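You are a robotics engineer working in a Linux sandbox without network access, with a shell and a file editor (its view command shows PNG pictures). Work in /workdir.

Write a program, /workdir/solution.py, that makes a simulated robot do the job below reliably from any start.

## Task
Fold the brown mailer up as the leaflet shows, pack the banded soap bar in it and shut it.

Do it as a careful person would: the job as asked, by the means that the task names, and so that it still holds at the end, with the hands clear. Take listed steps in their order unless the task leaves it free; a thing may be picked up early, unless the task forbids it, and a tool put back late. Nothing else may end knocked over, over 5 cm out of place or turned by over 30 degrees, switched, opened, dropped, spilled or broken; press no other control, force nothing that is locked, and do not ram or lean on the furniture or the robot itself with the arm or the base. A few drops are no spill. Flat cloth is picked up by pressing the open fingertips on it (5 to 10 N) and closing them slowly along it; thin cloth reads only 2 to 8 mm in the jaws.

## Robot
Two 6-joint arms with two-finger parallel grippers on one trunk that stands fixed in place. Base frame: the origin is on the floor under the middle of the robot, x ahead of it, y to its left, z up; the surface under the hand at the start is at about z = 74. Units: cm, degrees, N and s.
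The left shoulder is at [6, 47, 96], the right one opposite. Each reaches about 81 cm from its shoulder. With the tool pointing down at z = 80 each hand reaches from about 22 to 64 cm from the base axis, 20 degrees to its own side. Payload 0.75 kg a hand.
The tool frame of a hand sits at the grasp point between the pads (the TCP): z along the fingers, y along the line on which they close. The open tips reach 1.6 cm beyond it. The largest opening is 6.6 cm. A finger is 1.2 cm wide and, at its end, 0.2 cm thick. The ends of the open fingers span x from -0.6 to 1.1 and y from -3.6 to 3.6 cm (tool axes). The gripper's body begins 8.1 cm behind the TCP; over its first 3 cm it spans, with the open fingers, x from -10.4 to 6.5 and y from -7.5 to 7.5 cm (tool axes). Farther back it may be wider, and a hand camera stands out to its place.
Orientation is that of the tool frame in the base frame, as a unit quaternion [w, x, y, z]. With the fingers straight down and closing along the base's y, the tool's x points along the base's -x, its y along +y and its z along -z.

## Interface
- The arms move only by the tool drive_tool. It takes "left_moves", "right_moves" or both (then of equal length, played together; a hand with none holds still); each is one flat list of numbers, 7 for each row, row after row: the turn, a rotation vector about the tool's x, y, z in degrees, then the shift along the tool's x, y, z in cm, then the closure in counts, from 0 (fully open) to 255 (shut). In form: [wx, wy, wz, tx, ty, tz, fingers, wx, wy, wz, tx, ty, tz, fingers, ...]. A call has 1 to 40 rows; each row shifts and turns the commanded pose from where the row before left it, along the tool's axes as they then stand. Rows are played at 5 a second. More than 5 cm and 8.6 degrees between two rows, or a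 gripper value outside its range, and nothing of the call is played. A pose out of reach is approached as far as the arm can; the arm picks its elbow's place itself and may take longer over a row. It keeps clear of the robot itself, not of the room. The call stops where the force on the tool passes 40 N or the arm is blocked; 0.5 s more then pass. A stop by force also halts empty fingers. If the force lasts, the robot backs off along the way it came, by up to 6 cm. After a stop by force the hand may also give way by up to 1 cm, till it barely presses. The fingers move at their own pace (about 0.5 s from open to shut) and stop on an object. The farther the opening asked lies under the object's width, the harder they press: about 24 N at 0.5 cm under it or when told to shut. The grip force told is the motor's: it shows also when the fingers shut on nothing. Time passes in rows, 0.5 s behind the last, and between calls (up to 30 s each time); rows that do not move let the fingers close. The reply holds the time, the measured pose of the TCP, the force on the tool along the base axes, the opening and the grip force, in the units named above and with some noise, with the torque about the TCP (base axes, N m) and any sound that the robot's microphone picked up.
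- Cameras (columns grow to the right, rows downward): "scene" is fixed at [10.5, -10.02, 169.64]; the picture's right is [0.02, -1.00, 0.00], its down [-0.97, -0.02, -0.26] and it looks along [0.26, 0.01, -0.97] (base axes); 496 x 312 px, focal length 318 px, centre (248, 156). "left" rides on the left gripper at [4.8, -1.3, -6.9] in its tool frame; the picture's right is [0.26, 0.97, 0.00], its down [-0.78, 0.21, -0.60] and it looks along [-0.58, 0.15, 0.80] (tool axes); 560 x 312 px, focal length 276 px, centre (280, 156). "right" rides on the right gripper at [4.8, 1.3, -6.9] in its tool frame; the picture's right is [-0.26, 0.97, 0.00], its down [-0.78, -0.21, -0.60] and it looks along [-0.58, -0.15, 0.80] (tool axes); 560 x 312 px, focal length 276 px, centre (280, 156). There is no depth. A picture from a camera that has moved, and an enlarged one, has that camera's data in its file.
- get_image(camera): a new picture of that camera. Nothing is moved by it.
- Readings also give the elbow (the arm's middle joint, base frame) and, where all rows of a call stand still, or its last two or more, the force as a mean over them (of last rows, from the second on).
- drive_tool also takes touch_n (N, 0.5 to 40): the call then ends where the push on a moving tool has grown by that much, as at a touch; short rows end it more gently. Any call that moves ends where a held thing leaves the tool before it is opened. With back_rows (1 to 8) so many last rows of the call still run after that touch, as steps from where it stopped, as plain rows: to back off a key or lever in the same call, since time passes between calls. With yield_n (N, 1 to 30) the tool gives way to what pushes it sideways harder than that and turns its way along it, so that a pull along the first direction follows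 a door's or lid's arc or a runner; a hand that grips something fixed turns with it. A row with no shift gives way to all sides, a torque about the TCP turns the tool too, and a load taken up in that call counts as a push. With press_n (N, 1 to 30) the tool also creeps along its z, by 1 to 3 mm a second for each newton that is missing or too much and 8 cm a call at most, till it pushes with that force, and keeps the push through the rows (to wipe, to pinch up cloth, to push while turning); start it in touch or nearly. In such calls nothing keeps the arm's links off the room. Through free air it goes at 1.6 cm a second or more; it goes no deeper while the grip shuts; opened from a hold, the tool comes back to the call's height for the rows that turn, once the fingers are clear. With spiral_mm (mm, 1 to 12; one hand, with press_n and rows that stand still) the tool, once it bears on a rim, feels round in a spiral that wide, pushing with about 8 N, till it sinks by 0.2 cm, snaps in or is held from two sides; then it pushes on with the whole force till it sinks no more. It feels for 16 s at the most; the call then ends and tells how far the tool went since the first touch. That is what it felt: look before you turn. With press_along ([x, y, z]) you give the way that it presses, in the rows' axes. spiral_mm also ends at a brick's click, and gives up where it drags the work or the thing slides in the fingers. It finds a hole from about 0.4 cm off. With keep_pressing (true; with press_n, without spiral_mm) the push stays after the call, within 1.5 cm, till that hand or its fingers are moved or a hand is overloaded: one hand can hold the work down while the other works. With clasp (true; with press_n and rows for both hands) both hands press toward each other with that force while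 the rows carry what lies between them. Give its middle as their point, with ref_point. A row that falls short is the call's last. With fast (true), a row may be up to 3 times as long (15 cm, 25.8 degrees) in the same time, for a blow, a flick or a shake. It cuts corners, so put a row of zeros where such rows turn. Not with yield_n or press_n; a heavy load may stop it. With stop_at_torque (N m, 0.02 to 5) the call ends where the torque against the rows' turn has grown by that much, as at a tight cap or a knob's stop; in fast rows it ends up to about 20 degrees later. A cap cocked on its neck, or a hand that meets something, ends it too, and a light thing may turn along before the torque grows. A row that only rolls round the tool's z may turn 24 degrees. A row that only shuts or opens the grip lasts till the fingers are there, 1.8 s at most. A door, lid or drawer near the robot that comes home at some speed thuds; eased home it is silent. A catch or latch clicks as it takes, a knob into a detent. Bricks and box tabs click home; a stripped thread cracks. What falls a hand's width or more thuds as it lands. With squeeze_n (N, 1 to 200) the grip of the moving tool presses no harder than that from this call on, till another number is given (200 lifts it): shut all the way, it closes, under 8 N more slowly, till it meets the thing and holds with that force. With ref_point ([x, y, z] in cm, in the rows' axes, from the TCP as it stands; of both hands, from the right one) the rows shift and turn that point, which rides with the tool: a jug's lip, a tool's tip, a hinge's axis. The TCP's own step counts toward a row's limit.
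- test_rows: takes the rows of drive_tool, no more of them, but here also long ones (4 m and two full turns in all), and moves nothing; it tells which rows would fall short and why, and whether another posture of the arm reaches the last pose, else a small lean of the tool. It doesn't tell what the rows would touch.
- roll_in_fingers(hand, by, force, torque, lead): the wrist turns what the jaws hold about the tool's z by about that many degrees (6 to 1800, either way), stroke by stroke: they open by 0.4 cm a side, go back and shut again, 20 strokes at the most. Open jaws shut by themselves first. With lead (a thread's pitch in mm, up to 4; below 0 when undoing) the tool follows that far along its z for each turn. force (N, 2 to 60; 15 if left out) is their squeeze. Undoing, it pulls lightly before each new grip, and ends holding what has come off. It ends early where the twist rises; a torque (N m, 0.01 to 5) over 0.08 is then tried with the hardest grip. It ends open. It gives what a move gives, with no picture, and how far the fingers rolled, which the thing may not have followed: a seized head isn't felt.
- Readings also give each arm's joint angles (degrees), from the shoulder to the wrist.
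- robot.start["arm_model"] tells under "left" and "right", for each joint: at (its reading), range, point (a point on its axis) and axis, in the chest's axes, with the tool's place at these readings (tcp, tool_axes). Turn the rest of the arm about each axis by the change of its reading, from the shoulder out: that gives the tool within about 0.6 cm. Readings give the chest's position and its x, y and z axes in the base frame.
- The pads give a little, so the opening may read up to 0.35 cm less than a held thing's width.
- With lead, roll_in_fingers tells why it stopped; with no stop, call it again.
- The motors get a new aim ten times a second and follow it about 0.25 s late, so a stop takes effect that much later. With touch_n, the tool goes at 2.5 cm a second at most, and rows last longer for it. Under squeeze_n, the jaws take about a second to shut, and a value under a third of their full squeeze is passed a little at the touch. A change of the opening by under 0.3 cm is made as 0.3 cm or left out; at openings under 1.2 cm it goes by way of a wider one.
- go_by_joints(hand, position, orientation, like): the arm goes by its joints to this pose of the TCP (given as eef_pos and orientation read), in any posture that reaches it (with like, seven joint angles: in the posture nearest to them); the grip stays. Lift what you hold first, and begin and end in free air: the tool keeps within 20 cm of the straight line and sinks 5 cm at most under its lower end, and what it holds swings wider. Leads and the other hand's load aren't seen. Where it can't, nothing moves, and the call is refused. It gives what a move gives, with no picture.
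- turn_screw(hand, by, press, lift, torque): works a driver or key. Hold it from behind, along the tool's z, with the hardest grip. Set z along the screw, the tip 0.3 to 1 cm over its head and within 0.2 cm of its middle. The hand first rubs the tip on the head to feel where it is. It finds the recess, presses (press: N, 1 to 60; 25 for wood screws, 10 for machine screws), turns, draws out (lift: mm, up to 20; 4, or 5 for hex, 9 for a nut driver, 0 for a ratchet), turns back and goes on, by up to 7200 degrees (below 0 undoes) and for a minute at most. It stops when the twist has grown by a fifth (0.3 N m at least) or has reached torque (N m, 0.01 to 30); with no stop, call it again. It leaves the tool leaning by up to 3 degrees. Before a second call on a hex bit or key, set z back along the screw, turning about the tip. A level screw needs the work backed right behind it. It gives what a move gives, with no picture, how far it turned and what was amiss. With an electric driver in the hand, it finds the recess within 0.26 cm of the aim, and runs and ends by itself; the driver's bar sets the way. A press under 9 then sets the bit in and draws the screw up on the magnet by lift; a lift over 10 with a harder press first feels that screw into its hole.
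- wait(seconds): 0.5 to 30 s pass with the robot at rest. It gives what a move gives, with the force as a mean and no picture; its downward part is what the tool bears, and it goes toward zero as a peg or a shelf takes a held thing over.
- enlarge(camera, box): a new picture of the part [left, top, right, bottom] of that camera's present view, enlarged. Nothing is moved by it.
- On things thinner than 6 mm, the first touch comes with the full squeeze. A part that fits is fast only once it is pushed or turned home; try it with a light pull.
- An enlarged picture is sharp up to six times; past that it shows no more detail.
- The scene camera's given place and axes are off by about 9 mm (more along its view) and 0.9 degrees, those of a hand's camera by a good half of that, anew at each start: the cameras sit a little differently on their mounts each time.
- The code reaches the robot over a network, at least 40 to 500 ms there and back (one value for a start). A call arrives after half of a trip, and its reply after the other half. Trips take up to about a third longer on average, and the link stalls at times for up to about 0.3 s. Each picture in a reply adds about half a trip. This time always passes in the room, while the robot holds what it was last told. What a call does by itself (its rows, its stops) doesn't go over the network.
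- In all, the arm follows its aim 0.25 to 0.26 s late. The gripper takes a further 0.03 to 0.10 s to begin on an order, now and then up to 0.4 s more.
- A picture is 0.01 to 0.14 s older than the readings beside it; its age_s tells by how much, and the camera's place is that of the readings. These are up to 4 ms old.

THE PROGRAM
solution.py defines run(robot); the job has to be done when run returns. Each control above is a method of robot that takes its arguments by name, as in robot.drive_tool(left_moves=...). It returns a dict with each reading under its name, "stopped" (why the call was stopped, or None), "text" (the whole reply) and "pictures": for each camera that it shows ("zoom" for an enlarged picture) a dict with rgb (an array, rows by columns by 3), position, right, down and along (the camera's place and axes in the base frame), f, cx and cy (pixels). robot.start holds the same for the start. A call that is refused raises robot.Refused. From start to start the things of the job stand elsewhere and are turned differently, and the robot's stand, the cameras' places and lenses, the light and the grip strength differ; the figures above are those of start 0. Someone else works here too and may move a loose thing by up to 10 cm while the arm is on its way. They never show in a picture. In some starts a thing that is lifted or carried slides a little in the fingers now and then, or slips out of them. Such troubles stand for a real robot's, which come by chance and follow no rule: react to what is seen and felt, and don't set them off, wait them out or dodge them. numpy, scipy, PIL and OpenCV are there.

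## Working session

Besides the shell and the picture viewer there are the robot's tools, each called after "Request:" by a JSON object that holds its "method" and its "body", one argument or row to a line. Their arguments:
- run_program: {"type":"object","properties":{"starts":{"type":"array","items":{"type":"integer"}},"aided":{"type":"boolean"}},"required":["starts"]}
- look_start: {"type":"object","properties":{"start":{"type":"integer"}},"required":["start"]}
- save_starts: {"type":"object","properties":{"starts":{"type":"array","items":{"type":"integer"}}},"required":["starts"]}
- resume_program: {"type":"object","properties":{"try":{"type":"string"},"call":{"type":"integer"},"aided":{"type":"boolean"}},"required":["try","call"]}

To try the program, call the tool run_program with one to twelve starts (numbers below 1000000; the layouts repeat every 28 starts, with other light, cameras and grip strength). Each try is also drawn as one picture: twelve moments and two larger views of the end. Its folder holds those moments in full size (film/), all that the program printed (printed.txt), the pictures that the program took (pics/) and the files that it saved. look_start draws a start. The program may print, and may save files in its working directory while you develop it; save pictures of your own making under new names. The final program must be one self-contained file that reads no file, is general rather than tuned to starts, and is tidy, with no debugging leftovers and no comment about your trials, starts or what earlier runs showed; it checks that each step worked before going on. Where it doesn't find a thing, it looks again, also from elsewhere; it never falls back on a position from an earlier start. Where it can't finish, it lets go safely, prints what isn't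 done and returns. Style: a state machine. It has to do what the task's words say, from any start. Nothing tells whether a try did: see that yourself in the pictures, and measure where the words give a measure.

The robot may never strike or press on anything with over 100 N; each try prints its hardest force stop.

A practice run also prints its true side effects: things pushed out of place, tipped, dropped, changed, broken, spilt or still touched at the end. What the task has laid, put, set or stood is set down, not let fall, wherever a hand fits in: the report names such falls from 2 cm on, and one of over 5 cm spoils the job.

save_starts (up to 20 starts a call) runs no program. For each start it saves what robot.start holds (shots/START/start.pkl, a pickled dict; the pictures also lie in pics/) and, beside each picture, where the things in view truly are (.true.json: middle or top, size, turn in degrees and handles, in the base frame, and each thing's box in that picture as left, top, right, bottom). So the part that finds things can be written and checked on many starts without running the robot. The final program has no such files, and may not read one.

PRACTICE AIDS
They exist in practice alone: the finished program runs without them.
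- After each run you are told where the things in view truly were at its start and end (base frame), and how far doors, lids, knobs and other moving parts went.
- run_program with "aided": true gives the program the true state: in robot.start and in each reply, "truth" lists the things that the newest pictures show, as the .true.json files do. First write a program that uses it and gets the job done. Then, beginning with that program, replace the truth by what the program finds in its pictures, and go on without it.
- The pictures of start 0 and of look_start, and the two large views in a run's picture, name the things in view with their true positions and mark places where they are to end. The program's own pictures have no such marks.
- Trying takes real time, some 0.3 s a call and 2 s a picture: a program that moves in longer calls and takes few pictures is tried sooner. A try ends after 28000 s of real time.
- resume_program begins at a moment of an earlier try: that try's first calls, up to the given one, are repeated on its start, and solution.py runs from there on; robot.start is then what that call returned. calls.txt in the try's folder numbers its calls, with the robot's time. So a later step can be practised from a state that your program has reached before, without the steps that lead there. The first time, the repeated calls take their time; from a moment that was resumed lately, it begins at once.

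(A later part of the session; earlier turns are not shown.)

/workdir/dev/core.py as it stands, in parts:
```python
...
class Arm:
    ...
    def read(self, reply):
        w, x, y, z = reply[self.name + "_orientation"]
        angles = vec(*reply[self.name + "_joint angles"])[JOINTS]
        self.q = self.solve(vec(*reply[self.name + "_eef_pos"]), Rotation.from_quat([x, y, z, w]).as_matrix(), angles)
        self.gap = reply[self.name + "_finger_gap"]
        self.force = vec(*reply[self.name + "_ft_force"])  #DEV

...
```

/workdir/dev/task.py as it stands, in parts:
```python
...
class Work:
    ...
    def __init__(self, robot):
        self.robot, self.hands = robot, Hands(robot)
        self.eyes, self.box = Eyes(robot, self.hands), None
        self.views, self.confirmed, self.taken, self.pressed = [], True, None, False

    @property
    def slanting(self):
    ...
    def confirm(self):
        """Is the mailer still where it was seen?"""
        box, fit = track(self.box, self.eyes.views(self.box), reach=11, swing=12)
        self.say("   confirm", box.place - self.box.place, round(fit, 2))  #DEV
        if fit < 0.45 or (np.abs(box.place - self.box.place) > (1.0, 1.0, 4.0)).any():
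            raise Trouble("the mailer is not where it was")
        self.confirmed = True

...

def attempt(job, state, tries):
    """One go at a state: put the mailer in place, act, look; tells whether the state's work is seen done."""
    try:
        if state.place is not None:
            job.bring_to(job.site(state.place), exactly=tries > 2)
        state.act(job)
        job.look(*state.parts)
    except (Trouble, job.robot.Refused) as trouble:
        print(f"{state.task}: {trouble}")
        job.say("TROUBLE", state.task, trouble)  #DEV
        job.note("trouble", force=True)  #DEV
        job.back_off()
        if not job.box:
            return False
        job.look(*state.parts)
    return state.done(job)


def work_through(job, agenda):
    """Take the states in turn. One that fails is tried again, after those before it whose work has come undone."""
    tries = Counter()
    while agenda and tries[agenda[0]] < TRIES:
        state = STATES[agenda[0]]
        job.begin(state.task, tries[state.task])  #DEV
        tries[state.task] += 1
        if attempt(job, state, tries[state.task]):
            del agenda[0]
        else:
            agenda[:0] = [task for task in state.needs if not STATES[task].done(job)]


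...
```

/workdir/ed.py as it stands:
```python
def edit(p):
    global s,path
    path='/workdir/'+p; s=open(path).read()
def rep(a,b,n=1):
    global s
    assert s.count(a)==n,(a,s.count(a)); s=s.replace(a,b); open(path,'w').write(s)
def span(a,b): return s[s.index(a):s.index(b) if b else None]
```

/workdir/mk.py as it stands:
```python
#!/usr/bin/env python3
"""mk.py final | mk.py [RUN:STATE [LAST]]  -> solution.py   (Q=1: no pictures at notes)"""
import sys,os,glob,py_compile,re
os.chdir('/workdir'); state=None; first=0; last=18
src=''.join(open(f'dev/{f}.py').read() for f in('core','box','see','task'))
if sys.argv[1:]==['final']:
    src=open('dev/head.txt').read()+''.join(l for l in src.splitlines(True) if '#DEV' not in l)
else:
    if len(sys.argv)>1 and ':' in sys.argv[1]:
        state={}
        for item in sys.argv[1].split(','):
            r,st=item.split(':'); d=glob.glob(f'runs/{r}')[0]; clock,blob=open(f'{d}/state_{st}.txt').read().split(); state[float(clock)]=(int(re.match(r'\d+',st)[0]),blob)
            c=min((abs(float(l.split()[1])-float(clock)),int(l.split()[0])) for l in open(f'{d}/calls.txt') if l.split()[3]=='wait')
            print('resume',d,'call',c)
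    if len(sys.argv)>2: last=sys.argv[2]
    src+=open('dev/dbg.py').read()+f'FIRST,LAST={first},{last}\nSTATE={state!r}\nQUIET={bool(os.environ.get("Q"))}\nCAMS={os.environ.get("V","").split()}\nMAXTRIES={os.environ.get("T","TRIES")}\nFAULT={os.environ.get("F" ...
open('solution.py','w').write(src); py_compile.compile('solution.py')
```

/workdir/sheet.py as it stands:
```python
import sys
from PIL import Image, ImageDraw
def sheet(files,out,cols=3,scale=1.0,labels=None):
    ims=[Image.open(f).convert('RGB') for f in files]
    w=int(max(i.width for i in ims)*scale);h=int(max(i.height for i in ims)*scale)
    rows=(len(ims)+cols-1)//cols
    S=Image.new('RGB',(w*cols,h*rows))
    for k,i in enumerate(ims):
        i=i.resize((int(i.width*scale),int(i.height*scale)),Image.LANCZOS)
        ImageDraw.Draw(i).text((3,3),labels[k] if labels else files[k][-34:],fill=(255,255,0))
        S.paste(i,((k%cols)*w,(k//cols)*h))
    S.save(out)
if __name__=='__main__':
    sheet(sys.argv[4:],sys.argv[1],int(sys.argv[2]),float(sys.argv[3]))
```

```bash
cd /workdir && cat dev/core.py
```

```text
import re
from collections import Counter, namedtuple
from contextlib import suppress

import cv2
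import numpy as np
from scipy import ndimage
from scipy.optimize import least_squares
from scipy.spatial.transform import Rotation

HANDS = ("left", "right")
SIDE = {"left": 1, "right": -1}
TABLE = 74.0
UP = np.array([0.0, 0.0, 1.0])


class Trouble(Exception):
    """A step did not come out as it should; it may be tried again."""


class Lost(Exception):
    """The job cannot go on."""


# ---------------------------------------------------------------- geometry

def vec(*values):
    return np.array(values, float)


def unit(v):
    v = np.asarray(v, float)
    return v / np.linalg.norm(v)


def cross(a, b):
    return a[..., [1, 2, 0]] * b[..., [2, 0, 1]] - a[..., [2, 0, 1]] * b[..., [1, 2, 0]]


def turn(rotvec):
    """Rotation matrix of a rotation vector given in degrees."""
    x, y, z = rotvec
    size = (x * x + y * y + z * z) ** 0.5
    if size < 1e-9:
        return np.eye(3)
    k = np.array([[0, -z, y], [z, 0, -x], [-y, x, 0]]) / size
    angle = np.radians(size)
    return np.eye(3) + np.sin(angle) * k + (1 - np.cos(angle)) * (k @ k)


def rotvec(R):
    """Rotation vector, in degrees, of a rotation matrix."""
    v = vec(R[2, 1] - R[1, 2], R[0, 2] - R[2, 0], R[1, 0] - R[0, 1]) / 2
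    sine, cosine = np.sqrt(v @ v), (R[0, 0] + R[1, 1] + R[2, 2] - 1) / 2
    if cosine < -0.9:
        return np.degrees(Rotation.from_matrix(R).as_rotvec())
    return np.degrees(v * (np.arctan2(sine, cosine) / sine if sine > 1e-9 else 1.0))


def rx(a):
    return turn((a, 0, 0))


def ry(a):
    return turn((0, a, 0))


def rz(a):
    return turn((0, 0, a))


def sin(a):
    return np.sin(np.radians(a))


def cos(a):
    return np.cos(np.radians(a))


def wrap(a):
    return (a + 180.0) % 360.0 - 180.0


def tool_axes(z, x):
    """Tool frame with the fingers along z and its x axis as near to x as can be."""
    z = unit(z)
    x = np.asarray(x, float)
    x = unit(x - z * (x @ z))
    return np.column_stack([x, cross(z, x), z])


def lean(forward, sideways):
    """Direction of fingers that point down, tipped this far ahead and to the left (degrees)."""
    size = np.hypot(forward, sideways)
    return vec(forward * sin(size) / max(size, 1e-9), sideways * sin(size) / max(size, 1e-9), -cos(size))


def slanted(name, tilt, bearing, roll):
    """Axes of a hand whose fingers lean by `tilt` ahead (bearing 0) or toward the other hand's side (90)."""
    s = SIDE[name]
    return tool_axes(lean(tilt * cos(bearing), -s * tilt * sin(bearing)), (-1, 0, 0)) @ rz(s * roll)


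DOWN = tool_axes((0, 0, -1), (-1, 0, 0))


# ---------------------------------------------------------------- arms

JOINTS = [0, 1, 3, 4, 5, 6]
FRICTION = vec(0.15, 0.75, 0.25, 0.15, 0.25, 0.15)       # lag of each joint, degrees
STIFFNESS = vec(43, 265, 227, 10.4, 37, 10.4) * 1.5      # N m / rad
FULL_GAP = 6.6
OPEN, SHUT = 0, 255
TIP = vec(0.45, 0.0, 1.6)                                # end of the shut fingers, tool axes


def finger_tip(finger, gap=FULL_GAP):
    """End of the pad of the finger on the tool's +y (1) or -y (-1) side."""
    return TIP + vec(0, finger * gap / 2, 0)


def closure(gap):
    return float(np.clip(SHUT * (1 - gap / FULL_GAP), OPEN, SHUT))


class Aim:
    """Where the tool point `at` is to be, the tool's axes, the closure, and the push there (N)."""

    def __init__(self, point, R, grip=None, at=TIP, push=(0, 0, 0)):
        self.point, self.R, self.grip = np.array(point, float), R, grip
        self.at, self.push = np.array(at, float), np.array(push, float)

    @property
    def tcp(self):
        return self.point - self.R @ self.at

    def but(self, shift=(0, 0, 0), **changes):
        fields = dict(point=self.point + shift, R=self.R, grip=self.grip, at=self.at, push=self.push)
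        return Aim(**{**fields, **changes})


class Arm:
    """One arm: its kinematics, its calibration, and what it was last told."""

    def __init__(self, name, start):
        model = start["arm_model"][name]
        chest = vec(*start["chest position"])
        self.name = name
        self.zero = vec(*model["at"])[JOINTS]
        self.limits = np.array(model["range"], float)[JOINTS]
        self.axes = np.array([unit(model["axis"][j]) for j in JOINTS])
        self.points = np.array(model["point"], float)[JOINTS] + chest
        self.home = (vec(*model["tcp"]) + chest, Rotation.from_matrix(np.array(model["tool_axes"]).T).as_matrix())
        self.offsets, self.shift = np.zeros(6), np.zeros(3)     # true angles and base against the readings
        self.stretch = 58.3                                      # how far the wrist may go from the shoulder
        self.bias, self.friction = np.zeros(6), FRICTION.copy()  # what a command has to lead by
        self.read(start)
        self.command = self.chain(self.q)[:2]
        self.aim = Aim(*self.pose(), OPEN, at=(0, 0, 0))
        self.goal = self.q.copy()

    def read(self, reply):
        w, x, y, z = reply[self.name + "_orientation"]
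        angles = vec(*reply[self.name + "_joint angles"])[JOINTS]
        self.q = self.solve(vec(*reply[self.name + "_eef_pos"]), Rotation.from_quat([x, y, z, w]).as_matrix(), angles)
        self.gap = reply[self.name + "_finger_gap"]
        self.force = vec(*reply[self.name + "_ft_force"])  #DEV

    def correct(self, offsets, shift):
        self.offsets, self.shift = offsets, shift
        self.rest()

    def rest(self):
        """Take the place where the hand is for its aim."""
        self.goal, self.aim = self.q.copy(), Aim(*self.pose(), self.aim.grip, at=(0, 0, 0))

    def chain(self, q):
        R, t = np.eye(3), np.zeros(3)
        axes, points = np.empty((6, 3)), np.empty((6, 3))
        for j in range(6):
            axes[j], points[j] = R @ self.axes[j], R @ self.points[j] + t
            R = R @ turn(self.axes[j] * (q[j] - self.zero[j]))
            t = points[j] - R @ self.points[j]
        return R @ self.home[0] + t, R @ self.home[1], axes, points

    def solve(self, p, R, q):
        q = np.array(q, float)
        for _ in range(30):
            p1, R1, axes, points = self.chain(q)
            error = np.concatenate([p - p1, 20 * np.radians(rotvec(R @ R1.T))])
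            if error @ error < 1e-5:
                break
            J = np.vstack([cross(axes, p1 - points).T, 20 * axes.T])
            step = np.linalg.solve(J.T @ J + 0.01 * np.eye(6), J.T @ error)
            q += np.degrees(step * min(1.0, 0.4 / max(np.abs(step).max(), 1e-9)))
        return q

    def pose(self, q=None):
        """True pose of the TCP at these joint readings."""
        p, R = self.chain((self.q if q is None else q) + self.offsets)[:2]
        return p + self.shift, R

    def where(self, at=None):
        p, R = self.pose()
        return p + R @ (self.aim.at if at is None else at)

    def miss(self):
        """From the aim to where its tool point truly is."""
        return self.where() - self.aim.point

    def posture(self, p, R):
        """Rough joint angles for a pose: elbow up, wrist bent downward."""
        wrist = p - 20 * R[:, 2] - self.points[1]
        reach = np.linalg.norm(wrist)
        half = np.degrees(np.arccos(min(reach / 60.6, 1.0)))
        rise = np.degrees(np.arcsin(wrist[2] / reach))
        q = vec(np.degrees(np.arctan2(wrist[1], wrist[0])) * self.axes[0, 2], 78.7 - rise - half, 2 * half + 11.3, 0, 0, 0)
        axes = self.chain(q)[2]
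        forearm = unit(axes[3] * np.sign(axes[3] @ wrist))
        under = cross(axes[4], forearm)
        q[3] = np.degrees(np.arctan2(R[:, 2] @ cross(axes[3], under), R[:, 2] @ under))
        q[4] = np.degrees(np.arccos(np.clip(R[:, 2] @ forearm, -1, 1)))
        _, bent, axes, _ = self.chain(q)
        q[5] = rotvec(R @ bent.T) @ axes[5]
        return q

    def leaned(self, point, R, at=TIP):
        """Tool axes tipped just enough for a far point to be reached, rather in the plane of the pads than across it."""
        lever = -20 * UP - at
        for _ in range(12):
            wrist = point + R @ lever - self.shift - self.points[1]
            reach = np.linalg.norm(wrist)
            excess = reach - min(self.stretch, 60.6 * cos(12 - np.degrees(np.arcsin(wrist[2] / reach))) if wrist[2] < 0 else np.inf)
            if excess < 0.02:
                break
            slope = np.radians(cross(lever, wrist @ R / reach))
            way = slope * (0.15, 1, 0)
            R = R @ turn(-way * min(excess / (way @ slope), 4 / np.linalg.norm(way)))
        return R

    def readings_for(self, aim, near=None):
        """Joint readings that bring the hand to an aim."""
        R = self.leaned(aim.point, aim.R, aim.at)
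        p = aim.point - R @ aim.at
        seed = self.posture(p - self.shift, R) if near is None else near + self.offsets
        q = self.solve(p - self.shift, R, seed) - self.offsets
        beyond = (q < self.limits[:, 0] + 2) | (q > self.limits[:, 1] - 2)
        if beyond.any() or np.linalg.norm(self.pose(q)[0] - p) > 0.1:
            raise Trouble(f"the {self.name} hand does not reach {np.round(p, 1)}")
        return q

    def reaches(self, aim):
        """Whether the hand gets there as it is told."""
        try:
            return np.allclose(self.pose(self.readings_for(aim))[1], aim.R, atol=0.01)
        except Trouble:
            return False

    def give(self, q, at, push):
        """How far the joints yield to their own weight and to a push at a tool point (degrees)."""
        p, R, axes, points = self.chain(q)
        levers = cross(axes, p + R @ at - points) / 100
        sag = cross(axes, p - 10 * R[:, 2] - points)[:, 2] * vec(0, 0.017, 0.02, 0.04, 0.05, 0)
        return np.degrees(levers @ push / STIFFNESS) + sag


class Hands:
    """Both arms, driven along true poses with their friction and sag made up for."""

    def __init__(self, robot):
        self.robot = robot
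        self.arms = {name: Arm(name, robot.start) for name in HANDS}
        for arm in self.arms.values():
            arm.bias = -arm.give(arm.q, TIP, np.zeros(3))
        self.clicks = 0

    def __getitem__(self, name):
        return self.arms[name]

    def take(self, reply):
        self.reply = reply
        self.clicks += "click" in reply.get("heard", "")
        for arm in self.arms.values():
            arm.read(reply)

    def _trace(self, ways, step):
        """Joint readings, tool point, push and closure for every row of the ways."""
        rows = {name: [] for name in ways}
        last = {name: self[name].aim for name in ways}
        q = {name: self[name].goal for name in ways}
        for i in range(max(len(way) for way in ways.values())):
            legs, count = {}, 1
            for name, way in ways.items():
                a, b = last[name], way[min(i, len(way) - 1)]
                b = b.but(grip=a.grip) if b.grip is None else b
                begin, swing = a.tcp + a.R @ b.at, rotvec(a.R.T @ b.R)
                legs[name], last[name] = (a, b, begin, swing), b
                count = max(count, np.linalg.norm(b.point - begin) / step, np.linalg.norm(swing) / min(6.5, 6 * step),
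                            np.linalg.norm(b.push - a.push) / 8)
            count = int(np.ceil(count - 1e-6))
            for name, (a, b, begin, swing) in legs.items():
                for f in np.arange(1, count + 1) / count:
                    q[name] = self[name].readings_for(b.but(point=begin + (b.point - begin) * f, R=a.R @ turn(swing * f)), q[name])
                    rows[name].append((q[name], b.at, a.push + (b.push - a.push) * f, a.grip + (b.grip - a.grip) * f))
        return rows, last

    def _shorten(self, commands):
        """The same commands with rows put in wherever one would step too far."""
        short = {name: [] for name in commands}
        last = {name: self[name].command for name in commands}
        for row in zip(*commands.values()):
            steps = {name: (p - last[name][0], rotvec(last[name][1].T @ R), grip) for name, (p, R, grip) in zip(commands, row)}
            count = int(max(max(np.linalg.norm(shift) / 4.8, np.linalg.norm(swing) / 8.4) for shift, swing, _ in steps.values())) + 1
            for name, (shift, swing, grip) in steps.items():
                p, R = last[name]
                short[name] += [(p + shift * f, R @ turn(swing * f), grip) for f in np.arange(1, count + 1) / count]
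                last[name] = short[name][-1][:2]
        return short

    def _play(self, commands, **options):
        """Send commanded poses (p, R, closure), as many for each hand, as rows."""
        commands = self._shorten(commands)
        first, count = 0, len(next(iter(commands.values())))
        while first < count:
            moves, end = {}, min(first + 40, count)
            for name, poses in commands.items():
                (p0, R0), flat = self[name].command, []
                for p, R, grip in poses[first:end]:
                    flat += [*rotvec(R0.T @ R), *(R0.T @ (p - p0)), grip]
                    p0, R0 = p, R
                moves[name + "_moves"] = [float(v) for v in flat]
            self.take(self.robot.drive_tool(**moves, **options))
            stop = self.reply["stopped"] or ""
            row = re.search(r"row (\d+).*held thing left", stop)     # card that gives way between the fingers stops a call too
            first = min(first + max(int(row[1]), 1), end) if row else end
            for name, poses in commands.items():
                self[name].command = poses[first - 1][:2]
            if stop and not (row and self.agree()):
                for arm in self.arms.values():
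                    arm.command = arm.chain(arm.q)[:2]
                raise Trouble(stop)
            if "out of reach" in self.reply["text"]:
                raise Trouble("a pose was out of reach")

    def agree(self):
        """Make the robot's commanded poses the ones kept here (a stop resets those of both hands); tells whether it could."""
        try:
            for name in HANDS:
                p, R = self[name].command
                x, y, z, w = map(float, Rotation.from_matrix(R).as_quat())
                self.take(self.robot.go_by_joints(hand=name, position=[float(v) for v in p], orientation=[w, x, y, z]))
        except self.robot.Refused:
            return False
        return True

    def slacken(self):
        """Stop pushing, and take the places where the hands are for their aims."""
        for arm in self.arms.values():
            arm.rest()
        self.move({name: self[name].aim for name in HANDS}, free=False)

    def _follow(self, rows, last, free, dwell, **options):
        commands, slip = {}, {}
        for name, trace in rows.items():
            arm, poses = self[name], []
            before, slip[name] = arm.q if free else arm.goal, np.zeros(6)
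            for q, at, push, grip in trace:
                slip[name] = np.clip(slip[name] + (q - before) / 0.05, -1, 1)
                rest, before = q + arm.bias + arm.give(q, at, push), q
                poses.append((*arm.chain(rest + arm.friction * slip[name])[:2], grip))
            commands[name] = poses + poses[-1:] * dwell + [(*arm.chain(rest)[:2], grip)]
        self._play(commands, **options)
        for name, trace in rows.items():
            arm = self[name]
            arm.aim, arm.goal = last[name], trace[-1][0]
            if free:
                short = np.clip(arm.goal - arm.q, -1.0, 1.0)
                arm.bias += 0.35 * short
                arm.friction = np.clip(arm.friction + 0.15 * short * slip[name], 0.3 * FRICTION, 2.5 * FRICTION)

    def move(self, ways, step=2.5, free=True, dwell=1, **options):
        """Move each named hand straight through its aims, `step` cm a row. In free air the miss is learnt."""
        ways = {name: [way] if isinstance(way, Aim) else list(way) for name, way in ways.items()}
        self._follow(*self._trace(ways, step), free, dwell, **options)

    def travel(self, ways):
        """Swing each named hand through its aims by the joints."""
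        ways = {name: [way] if isinstance(way, Aim) else list(way) for name, way in ways.items()}
        rows, last = {name: [] for name in ways}, {name: self[name].aim for name in ways}
        q = {name: self[name].goal for name in ways}
        for i in range(max(len(way) for way in ways.values())):
            legs, count = {}, 1
            for name, way in ways.items():
                arm, a, b = self[name], last[name], way[min(i, len(way) - 1)]
                last[name] = b = b.but(grip=a.grip) if b.grip is None else b
                legs[name] = (q[name], arm.readings_for(b), a.grip, b)
                q[name] = legs[name][1]
                poses = [arm.chain(v)[:2] for v in np.linspace(*legs[name][:2], 9)]
                for (p0, R0), (p1, R1) in zip(poses, poses[1:]):
                    count = max(count, 8 * np.linalg.norm(p1 - p0) / 3.0, 8 * np.linalg.norm(rotvec(R0.T @ R1)) / 6.5)
            count = int(np.ceil(count))
            for name, (begin, end, grip, b) in legs.items():
                rows[name] += [(begin + (end - begin) * f, b.at, np.zeros(3), grip + (b.grip - grip) * f)
                               for f in np.arange(1, count + 1) / count]
        self._follow(rows, last, True, 1)

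    def settle(self, *names):
        """Bring hands that stand in free air onto their aims. Nothing is learnt from a hand that something holds up."""
        biases = {name: self[name].bias.copy() for name in names}
        for count in range(6):
            off = [name for name in names if 0.12 < np.linalg.norm(self[name].miss()) < (np.inf if count < 3 else 0.5)]
            if not off:
                break
            self.move({name: self[name].aim for name in off})
        for name in names:
            if np.linalg.norm(self[name].miss()) > 0.5:
                print("held up", name, self[name].miss(), self.reply["clock"])  #DEV
                self[name].bias = biases[name]
```

```bash
cd /workdir && Q=1 ./mk.py - 9 && tail -6 solution.py
```

```text
FIRST,LAST=0,9
STATE=None
QUIET=True
CAMS=[]
MAXTRIES=TRIES
FAULT=None
```

Request:
{"method": "run_program", "body": {
  "starts": [218,214],
  "aided": true
}}

```text
start 218: the program ran to its end; ended at 332 s after 202 calls; force stops 0; side effects: none; picture: runs/132_start218/film.png
truly, at the start (base frame, cm): brown mailer middle [31.2, -4.3, 74.1], turned -91.0 degrees; banded soap bar middle [44.9, -25.4, 75.5], turned 36.0 degrees; brown mailer inside top [31.6, -4.3, 74.3], turned -91.0 degrees; guest soap middle [38.8, -37.0, 76.7], turned -88.0 degrees; guest soap middle [32.8, -37.0, 76.7], turned -92.0 degrees; guest soap middle [44.8, -37.0, 76.7], turned -93.0 degrees; guest soap middle [26.8, -37.0, 76.7], turned -87.0 degrees; brown mailer right inner wall middle [30.9, -21.9, 74.1], turned to -0.0 degrees (shut 90.0, open 0.0); brown mailer right wall top middle [31.0, -18.9, 74.1], turned to -0.0 degrees (shut 90.0, open 0.0); brown mailer right back ear middle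 [38.8, -15.1, 74.1], turned to 0.0 degrees (shut 90.0, open 0.0); brown mailer right outer wall middle [31.0, -15.9, 74.1], turned to -0.0 degrees (shut 90.0, open 0.0); washcloth middle [34.1, -57.7, 76.0], its own corners [[35.4, -57.5, 74.5], [42.9, -65.9, 74.5], [22.1, -57.0, 74.5], [34.6, -43.8, 74.6]], 40% lying open; brown mailer left outer wall middle [31.3, 7.3, 74.1], turned to -0.0 degrees (shut 90.0, open 0.0); brown mailer left front ear middle [23.5, 6.6, 74.1], turned to -0.0 degrees (shut 90.0, open 0.0); brown mailer left wall top middle [31.3, 10.4, 74.1], turned to -0.0 degrees (shut 90.0, open 0.0); brown mailer right lid wing middle [46.7, -14.1, 74.1], turned to 0.0 degrees (shut 90.0, open 0.0)
truly, at the end (base frame, cm): brown mailer middle [31.2, -4.3, 74.1], turned -91.0 degrees; banded soap bar middle [44.9, -25.4, 75.5], turned 36.0 degrees; brown mailer inside top [31.6, -4.3, 74.3], turned -91.0 degrees; brown mailer right wall top middle [31.0, -18.9, 74.1], turned to -0.0 degrees (shut 90.0, open 0.0); brown mailer right inner wall middle [30.9, -21.9, 74.1], turned to -0.0 degrees (shut 90.0, open 0.0); brown mailer right outer wall middle [31.0, -15.9, 74.1], turned to -0.0 degrees (shut 90.0, open 0.0); brown mailer right front ear middle [23.3, -14.9, 74.1], turned to -0.0 degrees (shut 90.0, open 0.0); brown mailer left inner wall middle [31.4, 13.4, 74.1], turned to -0.0 degrees (shut 90.0, open 0.0); brown mailer left wall top middle [31.3, 10.4, 74.1], turned to -0.0 degrees (shut 90.0, open 0.0); brown mailer right back ear middle [38.8, -15.1, 74.1], turned to 0.0 degrees (shut 90.0, open 0.0); brown mailer left outer wall middle [31.3, 7.3, 74.1], turned to -0.0 degrees (shut 90.0, open 0.0); brown mailer left front ear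 middle [23.5, 6.6, 74.1], turned to -0.0 degrees (shut 90.0, open 0.0); guest soap middle [26.8, -37.0, 76.7], turned -87.0 degrees; guest soap middle [32.8, -37.0, 76.7], turned -92.0 degrees; brown mailer front wall middle [23.3, -4.2, 74.1], turned to 0.0 degrees (shut 90.0, open 0.0); brown mailer left back ear middle [39.0, 6.4, 74.1], turned to 0.0 degrees (shut 90.0, open 0.0)
truly, parts that move: brown mailer right inner wall turns from 90 (shut) to 0 (open) degrees: -0 at the start, -0 to -0 on the way, -0 at the end; brown mailer right wall top turns from 90 (shut) to 0 (open) degrees: -0 at the start, -0 to -0 on the way, -0 at the end; brown mailer right back ear turns from 90 (shut) to 0 (open) degrees: 0 at the start, 0 to 0 on the way, 0 at the end; brown mailer right outer wall turns from 90 (shut) to 0 (open) degrees: -0 at the start, -0 to -0 on the way, -0 at the end; brown mailer left outer wall turns from 90 (shut) to 0 (open) degrees: -0 at the start, -0 to -0 on the way, -0 at the end; brown mailer left front ear turns from 90 (shut) to 0 (open) degrees: -0 at the start, -0 to -0 on the way, -0 at the end; brown mailer left wall top turns from 90 (shut) to 0 (open) degrees: -0 at the start, -0 to -0 on the way, -0 at the end; brown mailer right lid wing turns from 90 (shut) to 0 (open) degrees: 0 at the start, 0 to 0 on the way, 0 at the end
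lift the front wall: the mailer is not where it was
lift the front wall: the mailer is not where it was
lift the front wall: the mailer is not where it was
lift the front wall: the mailer is not where it was
lift the front wall: the mailer is not where it was
lift the front wall: the mailer is not where it was
lift the front wall: the mailer is not where it was

start 214: the program ran to its end; ended at 731 s after 343 calls; force stops 0; side effects: none; picture: runs/132_start214/film.png
truly, at the start (base frame, cm): brown mailer middle [33.6, -6.5, 74.1], turned -97.0 degrees; banded soap bar middle [28.1, -30.0, 75.5], turned -179.0 degrees; brown mailer inside top [34.0, -6.5, 74.3], turned -97.0 degrees; brown mailer front wall middle [25.8, -5.6, 74.1], turned to 0.0 degrees (shut 90.0, open 0.0); brown mailer left front ear middle [27.1, 5.1, 74.1], turned to -0.0 degrees (shut 90.0, open 0.0); brown mailer left outer wall middle [35.0, 5.0, 74.1], turned to -0.0 degrees (shut 90.0, open 0.0); brown mailer left wall top middle [35.3, 8.1, 74.1], turned to -0.0 degrees (shut 90.0, open 0.0); brown mailer left inner wall middle [35.7, 11.1, 74.1], turned to -0.0 degrees (shut 90.0, open 0.0); brown mailer left back ear middle [42.6, 3.3, 74.1], turned to 0.0 degrees (shut 90.0, open 0.0); brown mailer back wall middle [41.5, -7.4, 74.1], turned to -0.0 degrees (shut 90.0, open 0.0); brown mailer right front ear middle [24.6, -16.2, 74.1], turned to -0.0 degrees (shut 90.0, open 0.0); brown mailer right outer wall middle [32.2, -18.0, 74.1], turned to -0.0 degrees (shut 90.0, open 0.0); guest soap middle [32.8, -42.0, 76.7], turned -92.0 degrees; guest soap middle [26.8, -42.0, 76.7], turned -87.0 degrees; guest soap middle [38.8, -42.0, 76.7], turned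 -88.0 degrees; brown mailer right wall top middle [31.9, -21.1, 74.1], turned to -0.0 degrees (shut 90.0, open 0.0)
truly, at the end (base frame, cm): brown mailer middle [35.6, -1.4, 74.1], turned -103.0 degrees; banded soap bar middle [28.1, -30.0, 75.5], turned -179.0 degrees; brown mailer inside top [36.0, -1.5, 74.3], turned -103.0 degrees; brown mailer right inner wall middle [32.5, -15.5, 81.0], turned to 1.4 degrees (shut 90.0, open 0.0); brown mailer right lid wing middle [38.2, -11.9, 84.7], turned to 0.1 degrees (shut 90.0, open 0.0); brown mailer left lid wing middle [42.4, 7.0, 84.7], turned to 0.1 degrees (shut 90.0, open 0.0); brown mailer right wall top middle [32.9, -13.8, 78.5], turned to 7.1 degrees (shut 90.0, open 0.0); brown mailer left wall top middle [37.5, 6.9, 79.7], turned to 82.2 degrees (shut 90.0, open 0.0); brown mailer tuck flap middle [39.6, -2.3, 92.0], turned to 1.1 degrees (shut 90.0, open 0.0); brown mailer left front ear middle [34.6, 7.5, 76.8], turned to 89.4 degrees (shut 90.0, open 0.0); brown mailer left outer wall middle [37.6, 7.2, 76.9], turned to 89.5 degrees (shut 90.0, open 0.0); brown mailer left inner wall middle [37.4, 6.5, 77.1], turned to 97.0 degrees (shut 90.0, open 0.0); brown mailer right outer wall middle [33.3, -11.9, 76.2], turned to 47.8 degrees (shut 90.0, open 0.0); brown mailer right front ear middle [30.9, -9.2, 76.8], turned to 85.1 degrees (shut 90.0, open 0.0); brown mailer right back ear middle [36.7, -10.6, 76.8], turned to 84.7 degrees (shut 90.0, open 0.0); brown mailer lid middle [40.3, -2.5, 84.6], turned to 6.8 degrees (shut 90.0, open 0.0)
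truly, parts that move: brown mailer front wall turns from 90 (shut) to 0 (open) degrees: 0 at the start, 0 to 136.8 on the way, 89.1 at the end; brown mailer left front ear turns from 90 (shut) to 0 (open) degrees: -0 at the start, -4.5 to 153 on the way, 89.4 at the end; brown mailer left outer wall turns from 90 (shut) to 0 (open) degrees: -0 at the start, -0 to 90.5 on the way, 89.5 at the end; brown mailer left wall top turns from 90 (shut) to 0 (open) degrees: -0 at the start, -0 to 97.7 on the way, 82.2 at the end; brown mailer left inner wall turns from 90 (shut) to 0 (open) degrees: -0 at the start, -0 to 110.6 on the way, 97 at the end; brown mailer left back ear turns from 90 (shut) to 0 (open) degrees: 0 at the start, -29.2 to 137.4 on the way, 89.4 at the end; brown mailer back wall turns from 90 (shut) to 0 (open) degrees: -0 at the start, -0 to 148.6 on the way, 88.6 at the end; brown mailer right front ear turns from 90 (shut) to 0 (open) degrees: -0 at the start, -4.5 to 145.4 on the way, 85.1 at the end
```

```bash
cd /workdir && head -30 runs/132_start218/out.txt | cut -c1-200; echo; grep -v "^  \." runs/132_start214/out.txt | cut -c1-200 | head -70; ls runs/132_start218 | head -40; ls runs/132_start218/pics | grep png | sed -n 28,50p | tr '\n' ' '
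```

```text
== 0 find the flat mailer 
   survey [32.64 -4.21 -0.22] [32.64 -4.21 -0.22] [32.59 -4.13 -0.23] 11
   survey [32.64 -4.21 -0.22] [32.64 -4.21 -0.22] [32.58 -4.13 -0.24] 11
   calibrated [31.3  -3.89 -0.22] [11, 11]
   frame off [0.1  0.41 0.78]
   top Top(angle=0, near=20.0, left=24.0)
[1] look 113s [31.3 -3.9 -0.2] fit 0.96  | off [-0.  -0.1  0.1]  
== 1 lift the front wall 
   confirm [-0.05 -0.02 -0.18] 0.44
TROUBLE lift the front wall the mailer is not where it was
  .2 trouble  | [ 0.   0.1 -0.1]  
[3] look 146s [31.3 -4.  -0.2] fit 0.97  | off [ 0.  -0.1  0.1]  
== 1 lift the front wall (try 1)
   confirm [-0.06  0.03 -0.18] 0.44
TROUBLE lift the front wall the mailer is not where it was
  .4 trouble  | [-0.   0.1 -0.1]  
[5] look 183s [31.3 -3.9 -0.2] fit 0.96  | off [-0.  -0.1  0.1]  
== 1 lift the front wall (try 2)
   confirm [-0.04 -0.01 -0.2 ] 0.44
TROUBLE lift the front wall the mailer is not where it was
  .6 trouble  | [ 0.   0.1 -0.1]  
[7] look 212s [31.3 -3.9 -0.2] fit 0.96  | off [-0.  -0.1  0.1]  
== 1 lift the front wall (try 3)
   confirm [-0.05  0.02 -0.2 ] 0.45
TROUBLE lift the front wall the mailer is not where it was
  .8 trouble  | [ 0.   0.1 -0.1]  
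[9] look 243s [31.3 -3.9 -0.2] fit 0.96  | off [ 0.  -0.1  0.1]  
== 1 lift the front wall (try 4)
   confirm [-0.07  0.01 -0.2 ] 0.45
TROUBLE lift the front wall the mailer is not where it was

== 0 find the flat mailer 
   survey [33.74 -7.96 -6.74] [33.74 -7.96 -6.74] [33.63 -7.99 -6.77] 11
   survey [33.74 -7.96 -6.74] [33.74 -7.96 -6.74] [33.63 -8.   -6.76] 11
   calibrated [33.42 -6.63 -7.08] [11, 11]
   frame off [-0.18 -0.13 -0.08]
   top Top(angle=0, near=19.5, left=18.75)
[1] look 106s [33.5 -6.7 -7. ] fit 0.99  | off [ 0.  -0.1  0. ]  
== 1 lift the front wall 
   confirm [-0.04  0.11 -0.13] 0.79
[2] look 136s [36.  -2.8  9. ] fit 0.97  | off [ 0.1 -0.   0.1]  
   confirm [-0.03  0.11 -0.02] 0.88
[3] look 179s [36.1 -2.8  9.5] fit 0.98 front=20 | off [ 0.1 -0.  -0.4]  
== 2 fold the front wall up 
   confirm [-0.02  0.11 -0.02] 0.94
[4] look 216s [36.4 -2.5 11.4] fit 0.98 front=78 | off [ 0.1 -0.  -0.5]  
== 3 raise the back wall 
   confirm [-0.01  0.08 -0.08] 0.95
[5] look 243s [35.5 -3.   9.5] fit 0.97 front=78 | off [ 0.1 -0.  -0.4]  
   confirm [-0.03  0.04 -0.01] 0.91
[6] look 330s [35.7 -3.4  6.7] fit 0.97 back=76 front=78 lid=6 | off [ 0.  -0.  -0.2]  
== 4 crease the back wall 
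   confirm [-0.04 -0.08  0.  ] 0.95
[7] look 381s [35.7 -3.8  6.5] fit 0.96 back=89 front=65 Lbe=-14 lid=7 Rbe=-13 | off [ 0.1 -0.1 -0.5]  
== 5 fold the left ears in 
   confirm [ 0.01 -0.03 -0.  ] 0.93
[8] look 470s [35.6 -4.   6.2] fit 0.98 back=80 front=68 Lbe=83 Lfe=84 lid=8 Rbe=-14 | off [-0.  -0.1 -0.7]  
== 6 fold the right ears in 
   confirm [ 0.03  0.05 -0.14] 0.95
[9] look 545s [35.4 -3.7  6.1] fit 0.98 back=77 front=71 Lbe=82 Lfe=83 lid=7 Rbe=87 Rfe=80 | off [ 0.  -0.   0.2]  Lfe-5 Rbe+5
== 7 raise the left wall 
   confirm [-0.09 -0.08 -0.05] 0.99
[10] look 599s [35.6 -3.4  6.1] fit 0.97 back=76 front=79 Lbe=83 Lfe=80 Li=4 Lo=47 Lt=7 lid=7 Rbe=88 Rfe=80 | off [0.1 0.  0.1]  Lfe-8 Rbe+6
== 8 roll the left wall in 
   confirm [-0.08 -0.08 -0.08] 0.96
   !! 655.8 {'heard': 'click'}
[11] look 675s [ 35.7  -1.5 -11.9] fit 0.95 back=89 front=89 lid=7 Rbe=86 Rfe=80 | off [0.1 0.  0.1]  
== 9 raise the right wall 
   confirm [-0.05  0.08  0.07] 0.9
[12] look 728s [ 35.6  -1.6 -12.8] fit 0.91 back=89 front=89 lid=7 Rbe=87 Rfe=78 Ri=3 Ro=46 Rt=8 | off [ 0.1 -0.1  0.3]  Rfe-7
RESULT 10 731s
calls.txt
film
film.png
look_001.pkl
look_003.pkl
look_005.pkl
look_007.pkl
look_009.pkl
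look_011.pkl
look_013.pkl
look_015.pkl
out.txt
pics
printed.txt
solution.py
state_1.txt
state_1a.txt
state_1b.txt
state_1c.txt
state_1d.txt
state_1e.txt
state_1f.txt
v_002_trouble.png
v_004_trouble.png
v_006_trouble.png
v_008_trouble.png
v_010_trouble.png
v_012_trouble.png
v_014_trouble.png
064_zoom.png 065_zoom.png 068_left.png 069_right.png 070_zoom.png 073_left.png 074_right.png 075_zoom.png 083_left.png 085_right.png 086_zoom.png 087_zoom.png 099_left.png 100_right.png 101_zoom.png 113_left.png 114_right.png 115_zoom.png 116_zoom.png 128_left.png 129_right.png 130_zoom.png 135_left.png 
```

```bash
cd /workdir && python3 sheet.py /tmp/s.png 3 0.85 runs/132_start218/pics/{083_left,085_right,086_zoom}.png
```

```text
(no output)
```

View /tmp/s.png

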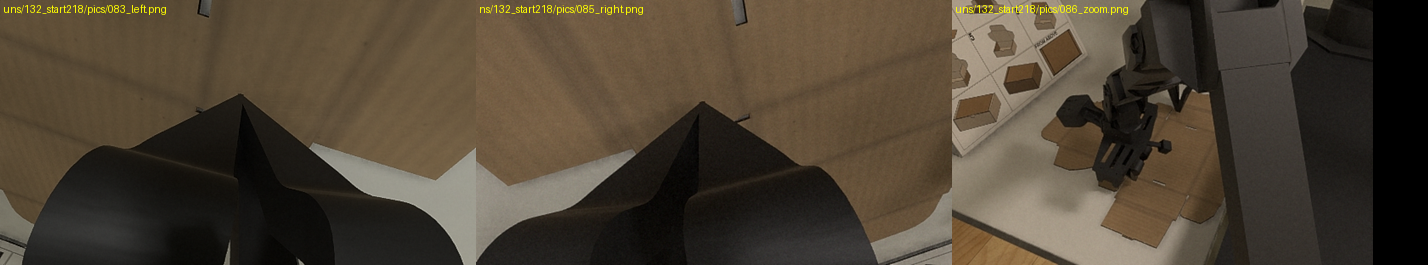

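```bash
cd /workdir && python3 - <<'E'
exec(open('/workdir/ed.py').read()); edit('dev/task.py')
rep('''        """Is the mailer still where it was seen?"""''','''        """Is the mailer still where it was seen? The arms may hide it now, so on a later go only a clear sight of it elsewhere counts."""''')
rep('''        if fit < 0.45 or (np.abs(box.place - self.box.place) > (1.0, 1.0, 4.0)).any():''','''        if (np.abs(box.place - self.box.place) > (1.0, 1.0, 4.0)).any() and (fit > 0.6 or self.go == 1):''')
rep('''        self.views, self.confirmed, self.taken, self.pressed = [], True, None, False
''','''        self.views, self.confirmed, self.taken, self.pressed = [], True, None, False
        self.go = 1                              # how many times the present step has been begun
''')
rep('''def attempt(job, state, tries):''','''def attempt(job, state):''')
rep('''exactly=tries > 2)''','''exactly=job.go > 2)''')
rep('''        tries[state.task] += 1
        if attempt(job, state, tries[state.task]):''','''        tries[state.task] += 1
        job.go = tries[state.task]
        if attempt(job, state):''')
E
grep -n "self.go\|job.go" dev/task.py; ls shots | tr '\n' ' '; cat dev/box.py
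```

```text
25:        self.go = 1                              # how many times the present step has been begun
66:        if (np.abs(box.place - self.box.place) > (1.0, 1.0, 4.0)).any() and (fit > 0.6 or self.go == 1):
870:            job.bring_to(job.site(state.place), exactly=job.go > 2)
891:        job.go = tries[state.task]
0 1 10 11 12 13 14 15 16 17 18 19 2 20 21 22 23 24 25 26 27 3 34 38 4 43 5 6 7 71 8 9 

# ---------------------------------------------------------------- the mailer

CARD = 0.3


def _panels():
    """name: (parent, a point on its crease, the way out across the crease, outline) on the flat blank."""
    def across(*half):
        return [*half, *[(x, -y) for x, y in half[::-1]]]

    def along(*half):
        return [*half, *[(-x, y) for x, y in half[::-1]]]

    panels = {
        "base": (None, (-5.15, 0), (1, 0), across((-5.15, 8.82), (5.14, 8.82))),
        "front": ("base", (-5.15, 0), (-1, 0), across((-9.9, 0.4), (-10.6, 1.0), (-10.6, 8.55), (-5.15, 8.55))),
        "back": ("base", (5.14, 0), (1, 0), across((5.14, 8.55), (10.65, 8.55))),
        "lid": ("back", (10.65, 0), (1, 0), across((10.65, 7.8), (20.61, 7.8))),
        "tuck": ("lid", (20.61, 0), (1, 0), across((20.61, 7.3), (23.6, 7.3), (24.5, 7.05), (25.2, 6.4), (25.45, 5.5))),
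    }
    ear = [(5.5, 8.5), (5.5, 12.95), (5.85, 13.3), (8.85, 13.3), (10.3, 10.7), (10.45, 8.5)]
    wing = [(10.8, 7.72), (10.9, 8.2), (11.4, 9.3), (12.3, 10.35), (13.6, 11.4), (15.25, 12.38), (18.35, 12.38), (20.05, 7.72)]
    for side, s in SIDE.items():
        for name, parent, crease, outline in (
                ("front ear", "front", 8.5, [(-x, y) for x, y in ear]),
                ("back ear", "back", 8.5, ear),
                ("wing", "lid", 7.72, wing),
                ("outer", "base", 8.82, along((-5.25, 8.82), (-5.25, 14.34))),
                ("top", f"{side} outer", 14.34, along((-4.92, 14.34), (-4.92, 15.01))),
                ("inner", f"{side} top", 15.01, along((-4.89, 15.01), (-4.6, 20.38), (-0.95, 20.38), (-0.9, 20.68)))):
            panels[f"{side} {name}"] = (parent, (0, s * crease), (0, s), [(x, s * y) for x, y in outline])
    return panels


def _rims(spacing=0.5):
    """Points along the panels' edges: which panel, where on the blank, and the way out there."""
    rims = []
    for index, (*_, outline) in enumerate(PANELS.values()):
        corners = np.array([(x, y, 0.0) for x, y in outline])
        sense = np.sign(cross(corners, np.roll(corners, -1, 0))[:, 2].sum())
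        for a, b in zip(corners, np.roll(corners, -1, 0)):
            length = np.linalg.norm(b - a)
            if length > 1.0:
                way = unit(b - a)
                rims += [(index, a + way * t, sense * cross(way, UP)) for t in np.linspace(0.3, length - 0.3, int(length / spacing))]
    return [np.array(column) for column in zip(*rims)]


PANELS = _panels()
RIM_PANEL, RIM_SPOT, RIM_OUT = _rims()
LOCKED = (90.0, 81.0, 99.0)     # outer wall, top and inner wall of a side whose tab is in its slot


def side_folds(side, outer, top, inner):
    return {f"{side} outer": outer, f"{side} top": top, f"{side} inner": inner}


def locked_folds(side):
    return {**side_folds(side, *LOCKED), **dict.fromkeys(("front", "back", f"{side} front ear", f"{side} back ear"), 89.0)}


class Mailer:
    """Where the mailer's base lies, and how far each crease is folded."""

    def __init__(self, x, y, yaw, folds=None):
        self.centre, self.yaw = vec(x, y, TABLE), yaw
        self.folds = {**dict.fromkeys(PANELS, 0.0), **(folds or {})}

    @property
    def place(self):
        return vec(*self.centre[:2], self.yaw)

    def locked(self, panel):
        """Whether a side wall whose tab is in its slot holds this panel fast."""
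        return any(panel in locked_folds(side) and side_folds(side, *LOCKED).items() <= self.folds.items() for side in HANDS)

    def frame(self, panel="base", folds=None):
        """Rotation and shift that take points of the flat blank to where that panel has them."""
        parent, crease, out, _ = PANELS[panel]
        R, t = self.frame(parent, folds) if parent else (rz(self.yaw), self.centre)
        angle = (folds or {}).get(panel, self.folds[panel])
        fold, pivot = turn((out[1] * angle, -out[0] * angle, 0)), vec(*crease, CARD / 2)
        return R @ fold, t + R @ (pivot - fold @ pivot)

    def point(self, x, y, z, panel="base", folds=None):
        R, t = self.frame(panel, folds)
        return t + R @ vec(x, y, z)

    def way(self, x, y, z):
        return rz(self.yaw) @ vec(x, y, z)

    def axes(self, z, x):
        return tool_axes(self.way(*z), self.way(*x))

    def points(self, panels, spots):
        """Where spots of the blank are now, given the numbers of their panels."""
        R, t = map(np.array, zip(*map(self.frame, PANELS)))
        return np.einsum("nij,nj->ni", R[panels], spots) + t[panels]

    def faces(self):
        """Corners of both faces of every panel."""
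        for panel, (*_, outline) in PANELS.items():
            R, t = self.frame(panel)
            for z in (0.0, CARD):
                yield np.array([(x, y, z) for x, y in outline]) @ R.T + t
```

Request:
{"method": "save_starts", "body": {
  "starts": [300,301,302,303,304,305,306,307,308,309,310,311,312,313,314,315,316,317,318,319]
}}

```text
shots/300: start.pkl, pics/000_scene.true.json, pics/000_right.true.json, pics/000_left.true.json
shots/301: start.pkl, pics/000_scene.true.json, pics/000_right.true.json, pics/000_left.true.json
shots/302: start.pkl, pics/000_scene.true.json, pics/000_right.true.json, pics/000_left.true.json
shots/303: start.pkl, pics/000_scene.true.json, pics/000_right.true.json, pics/000_left.true.json
shots/304: start.pkl, pics/000_scene.true.json, pics/000_right.true.json, pics/000_left.true.json
shots/305: start.pkl, pics/000_scene.true.json, pics/000_right.true.json, pics/000_left.true.json
shots/306: start.pkl, pics/000_scene.true.json, pics/000_right.true.json, pics/000_left.true.json
shots/307: start.pkl, pics/000_scene.true.json, pics/000_right.true.json, pics/000_left.true.json
shots/308: start.pkl, pics/000_scene.true.json, pics/000_right.true.json, pics/000_left.true.json
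shots/309: start.pkl, pics/000_scene.true.json, pics/000_right.true.json, pics/000_left.true.json
shots/310: start.pkl, pics/000_scene.true.json, pics/000_right.true.json, pics/000_left.true.json
shots/311: start.pkl, pics/000_scene.true.json, pics/000_right.true.json, pics/000_left.true.json
shots/312: start.pkl, pics/000_scene.true.json, pics/000_right.true.json, pics/000_left.true.json
shots/313: start.pkl, pics/000_scene.true.json, pics/000_right.true.json, pics/000_left.true.json
shots/314: start.pkl, pics/000_scene.true.json, pics/000_right.true.json, pics/000_left.true.json
shots/315: start.pkl, pics/000_scene.true.json, pics/000_right.true.json, pics/000_left.true.json
shots/316: start.pkl, pics/000_scene.true.json, pics/000_right.true.json, pics/000_left.true.json
shots/317: start.pkl, pics/000_scene.true.json, pics/000_right.true.json, pics/000_left.true.json
shots/318: start.pkl, pics/000_scene.true.json, pics/000_right.true.json, pics/000_left.true.json
shots/319: start.pkl, pics/000_scene.true.json, pics/000_right.true.json, pics/000_left.true.json
```

Request:
{"method": "save_starts", "body": {
  "starts": [320,321,322,323,324,325,326,327,328,329,330,331,332,333,334,335,336,337,338,339]
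}}

```text
shots/320: start.pkl, pics/000_scene.true.json, pics/000_right.true.json, pics/000_left.true.json
shots/321: start.pkl, pics/000_scene.true.json, pics/000_right.true.json, pics/000_left.true.json
shots/322: start.pkl, pics/000_scene.true.json, pics/000_right.true.json, pics/000_left.true.json
shots/323: start.pkl, pics/000_scene.true.json, pics/000_right.true.json, pics/000_left.true.json
shots/324: start.pkl, pics/000_scene.true.json, pics/000_right.true.json, pics/000_left.true.json
shots/325: start.pkl, pics/000_scene.true.json, pics/000_right.true.json, pics/000_left.true.json
shots/326: start.pkl, pics/000_scene.true.json, pics/000_right.true.json, pics/000_left.true.json
shots/327: start.pkl, pics/000_scene.true.json, pics/000_right.true.json, pics/000_left.true.json
shots/328: start.pkl, pics/000_scene.true.json, pics/000_right.true.json, pics/000_left.true.json
shots/329: start.pkl, pics/000_scene.true.json, pics/000_right.true.json, pics/000_left.true.json
shots/330: start.pkl, pics/000_scene.true.json, pics/000_right.true.json, pics/000_left.true.json
shots/331: start.pkl, pics/000_scene.true.json, pics/000_right.true.json, pics/000_left.true.json
shots/332: start.pkl, pics/000_scene.true.json, pics/000_right.true.json, pics/000_left.true.json
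shots/333: start.pkl, pics/000_scene.true.json, pics/000_right.true.json, pics/000_left.true.json
shots/334: start.pkl, pics/000_scene.true.json, pics/000_right.true.json, pics/000_left.true.json
shots/335: start.pkl, pics/000_scene.true.json, pics/000_right.true.json, pics/000_left.true.json
shots/336: start.pkl, pics/000_scene.true.json, pics/000_right.true.json, pics/000_left.true.json
shots/337: start.pkl, pics/000_scene.true.json, pics/000_right.true.json, pics/000_left.true.json
shots/338: start.pkl, pics/000_scene.true.json, pics/000_right.true.json, pics/000_left.true.json
shots/339: start.pkl, pics/000_scene.true.json, pics/000_right.true.json, pics/000_left.true.json
```

Request:
{"method": "save_starts", "body": {
  "starts": [340,341,342,343,344,345,346,347,348,349,350,351,352,353,354,355,356,357,358,359]
}}

```text
shots/340: start.pkl, pics/000_scene.true.json, pics/000_right.true.json, pics/000_left.true.json
shots/341: start.pkl, pics/000_scene.true.json, pics/000_right.true.json, pics/000_left.true.json
shots/342: start.pkl, pics/000_scene.true.json, pics/000_right.true.json, pics/000_left.true.json
shots/343: start.pkl, pics/000_scene.true.json, pics/000_right.true.json, pics/000_left.true.json
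shots/344: start.pkl, pics/000_scene.true.json, pics/000_right.true.json, pics/000_left.true.json
shots/345: start.pkl, pics/000_scene.true.json, pics/000_right.true.json, pics/000_left.true.json
shots/346: start.pkl, pics/000_scene.true.json, pics/000_right.true.json, pics/000_left.true.json
shots/347: start.pkl, pics/000_scene.true.json, pics/000_right.true.json, pics/000_left.true.json
shots/348: start.pkl, pics/000_scene.true.json, pics/000_right.true.json, pics/000_left.true.json
shots/349: start.pkl, pics/000_scene.true.json, pics/000_right.true.json, pics/000_left.true.json
shots/350: start.pkl, pics/000_scene.true.json, pics/000_right.true.json, pics/000_left.true.json
shots/351: start.pkl, pics/000_scene.true.json, pics/000_right.true.json, pics/000_left.true.json
shots/352: start.pkl, pics/000_scene.true.json, pics/000_right.true.json, pics/000_left.true.json
shots/353: start.pkl, pics/000_scene.true.json, pics/000_right.true.json, pics/000_left.true.json
shots/354: start.pkl, pics/000_scene.true.json, pics/000_right.true.json, pics/000_left.true.json
shots/355: start.pkl, pics/000_scene.true.json, pics/000_right.true.json, pics/000_left.true.json
shots/356: start.pkl, pics/000_scene.true.json, pics/000_right.true.json, pics/000_left.true.json
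shots/357: start.pkl, pics/000_scene.true.json, pics/000_right.true.json, pics/000_left.true.json
shots/358: start.pkl, pics/000_scene.true.json, pics/000_right.true.json, pics/000_left.true.json
shots/359: start.pkl, pics/000_scene.true.json, pics/000_right.true.json, pics/000_left.true.json
```

Request:
{"method": "save_starts", "body": {
  "starts": [360,361,362,363,364,365,366,367,368,369,370,371,372,373,374,375,376,377,378,379]
}}

```text
shots/360: start.pkl, pics/000_scene.true.json, pics/000_right.true.json, pics/000_left.true.json
shots/361: start.pkl, pics/000_scene.true.json, pics/000_right.true.json, pics/000_left.true.json
shots/362: start.pkl, pics/000_scene.true.json, pics/000_right.true.json, pics/000_left.true.json
shots/363: start.pkl, pics/000_scene.true.json, pics/000_right.true.json, pics/000_left.true.json
shots/364: start.pkl, pics/000_scene.true.json, pics/000_right.true.json, pics/000_left.true.json
shots/365: start.pkl, pics/000_scene.true.json, pics/000_right.true.json, pics/000_left.true.json
shots/366: start.pkl, pics/000_scene.true.json, pics/000_right.true.json, pics/000_left.true.json
shots/367: start.pkl, pics/000_scene.true.json, pics/000_right.true.json, pics/000_left.true.json
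shots/368: start.pkl, pics/000_scene.true.json, pics/000_right.true.json, pics/000_left.true.json
shots/369: start.pkl, pics/000_scene.true.json, pics/000_right.true.json, pics/000_left.true.json
shots/370: start.pkl, pics/000_scene.true.json, pics/000_right.true.json, pics/000_left.true.json
shots/371: start.pkl, pics/000_scene.true.json, pics/000_right.true.json, pics/000_left.true.json
shots/372: start.pkl, pics/000_scene.true.json, pics/000_right.true.json, pics/000_left.true.json
shots/373: start.pkl, pics/000_scene.true.json, pics/000_right.true.json, pics/000_left.true.json
shots/374: start.pkl, pics/000_scene.true.json, pics/000_right.true.json, pics/000_left.true.json
shots/375: start.pkl, pics/000_scene.true.json, pics/000_right.true.json, pics/000_left.true.json
shots/376: start.pkl, pics/000_scene.true.json, pics/000_right.true.json, pics/000_left.true.json
shots/377: start.pkl, pics/000_scene.true.json, pics/000_right.true.json, pics/000_left.true.json
shots/378: start.pkl, pics/000_scene.true.json, pics/000_right.true.json, pics/000_left.true.json
shots/379: start.pkl, pics/000_scene.true.json, pics/000_right.true.json, pics/000_left.true.json
```

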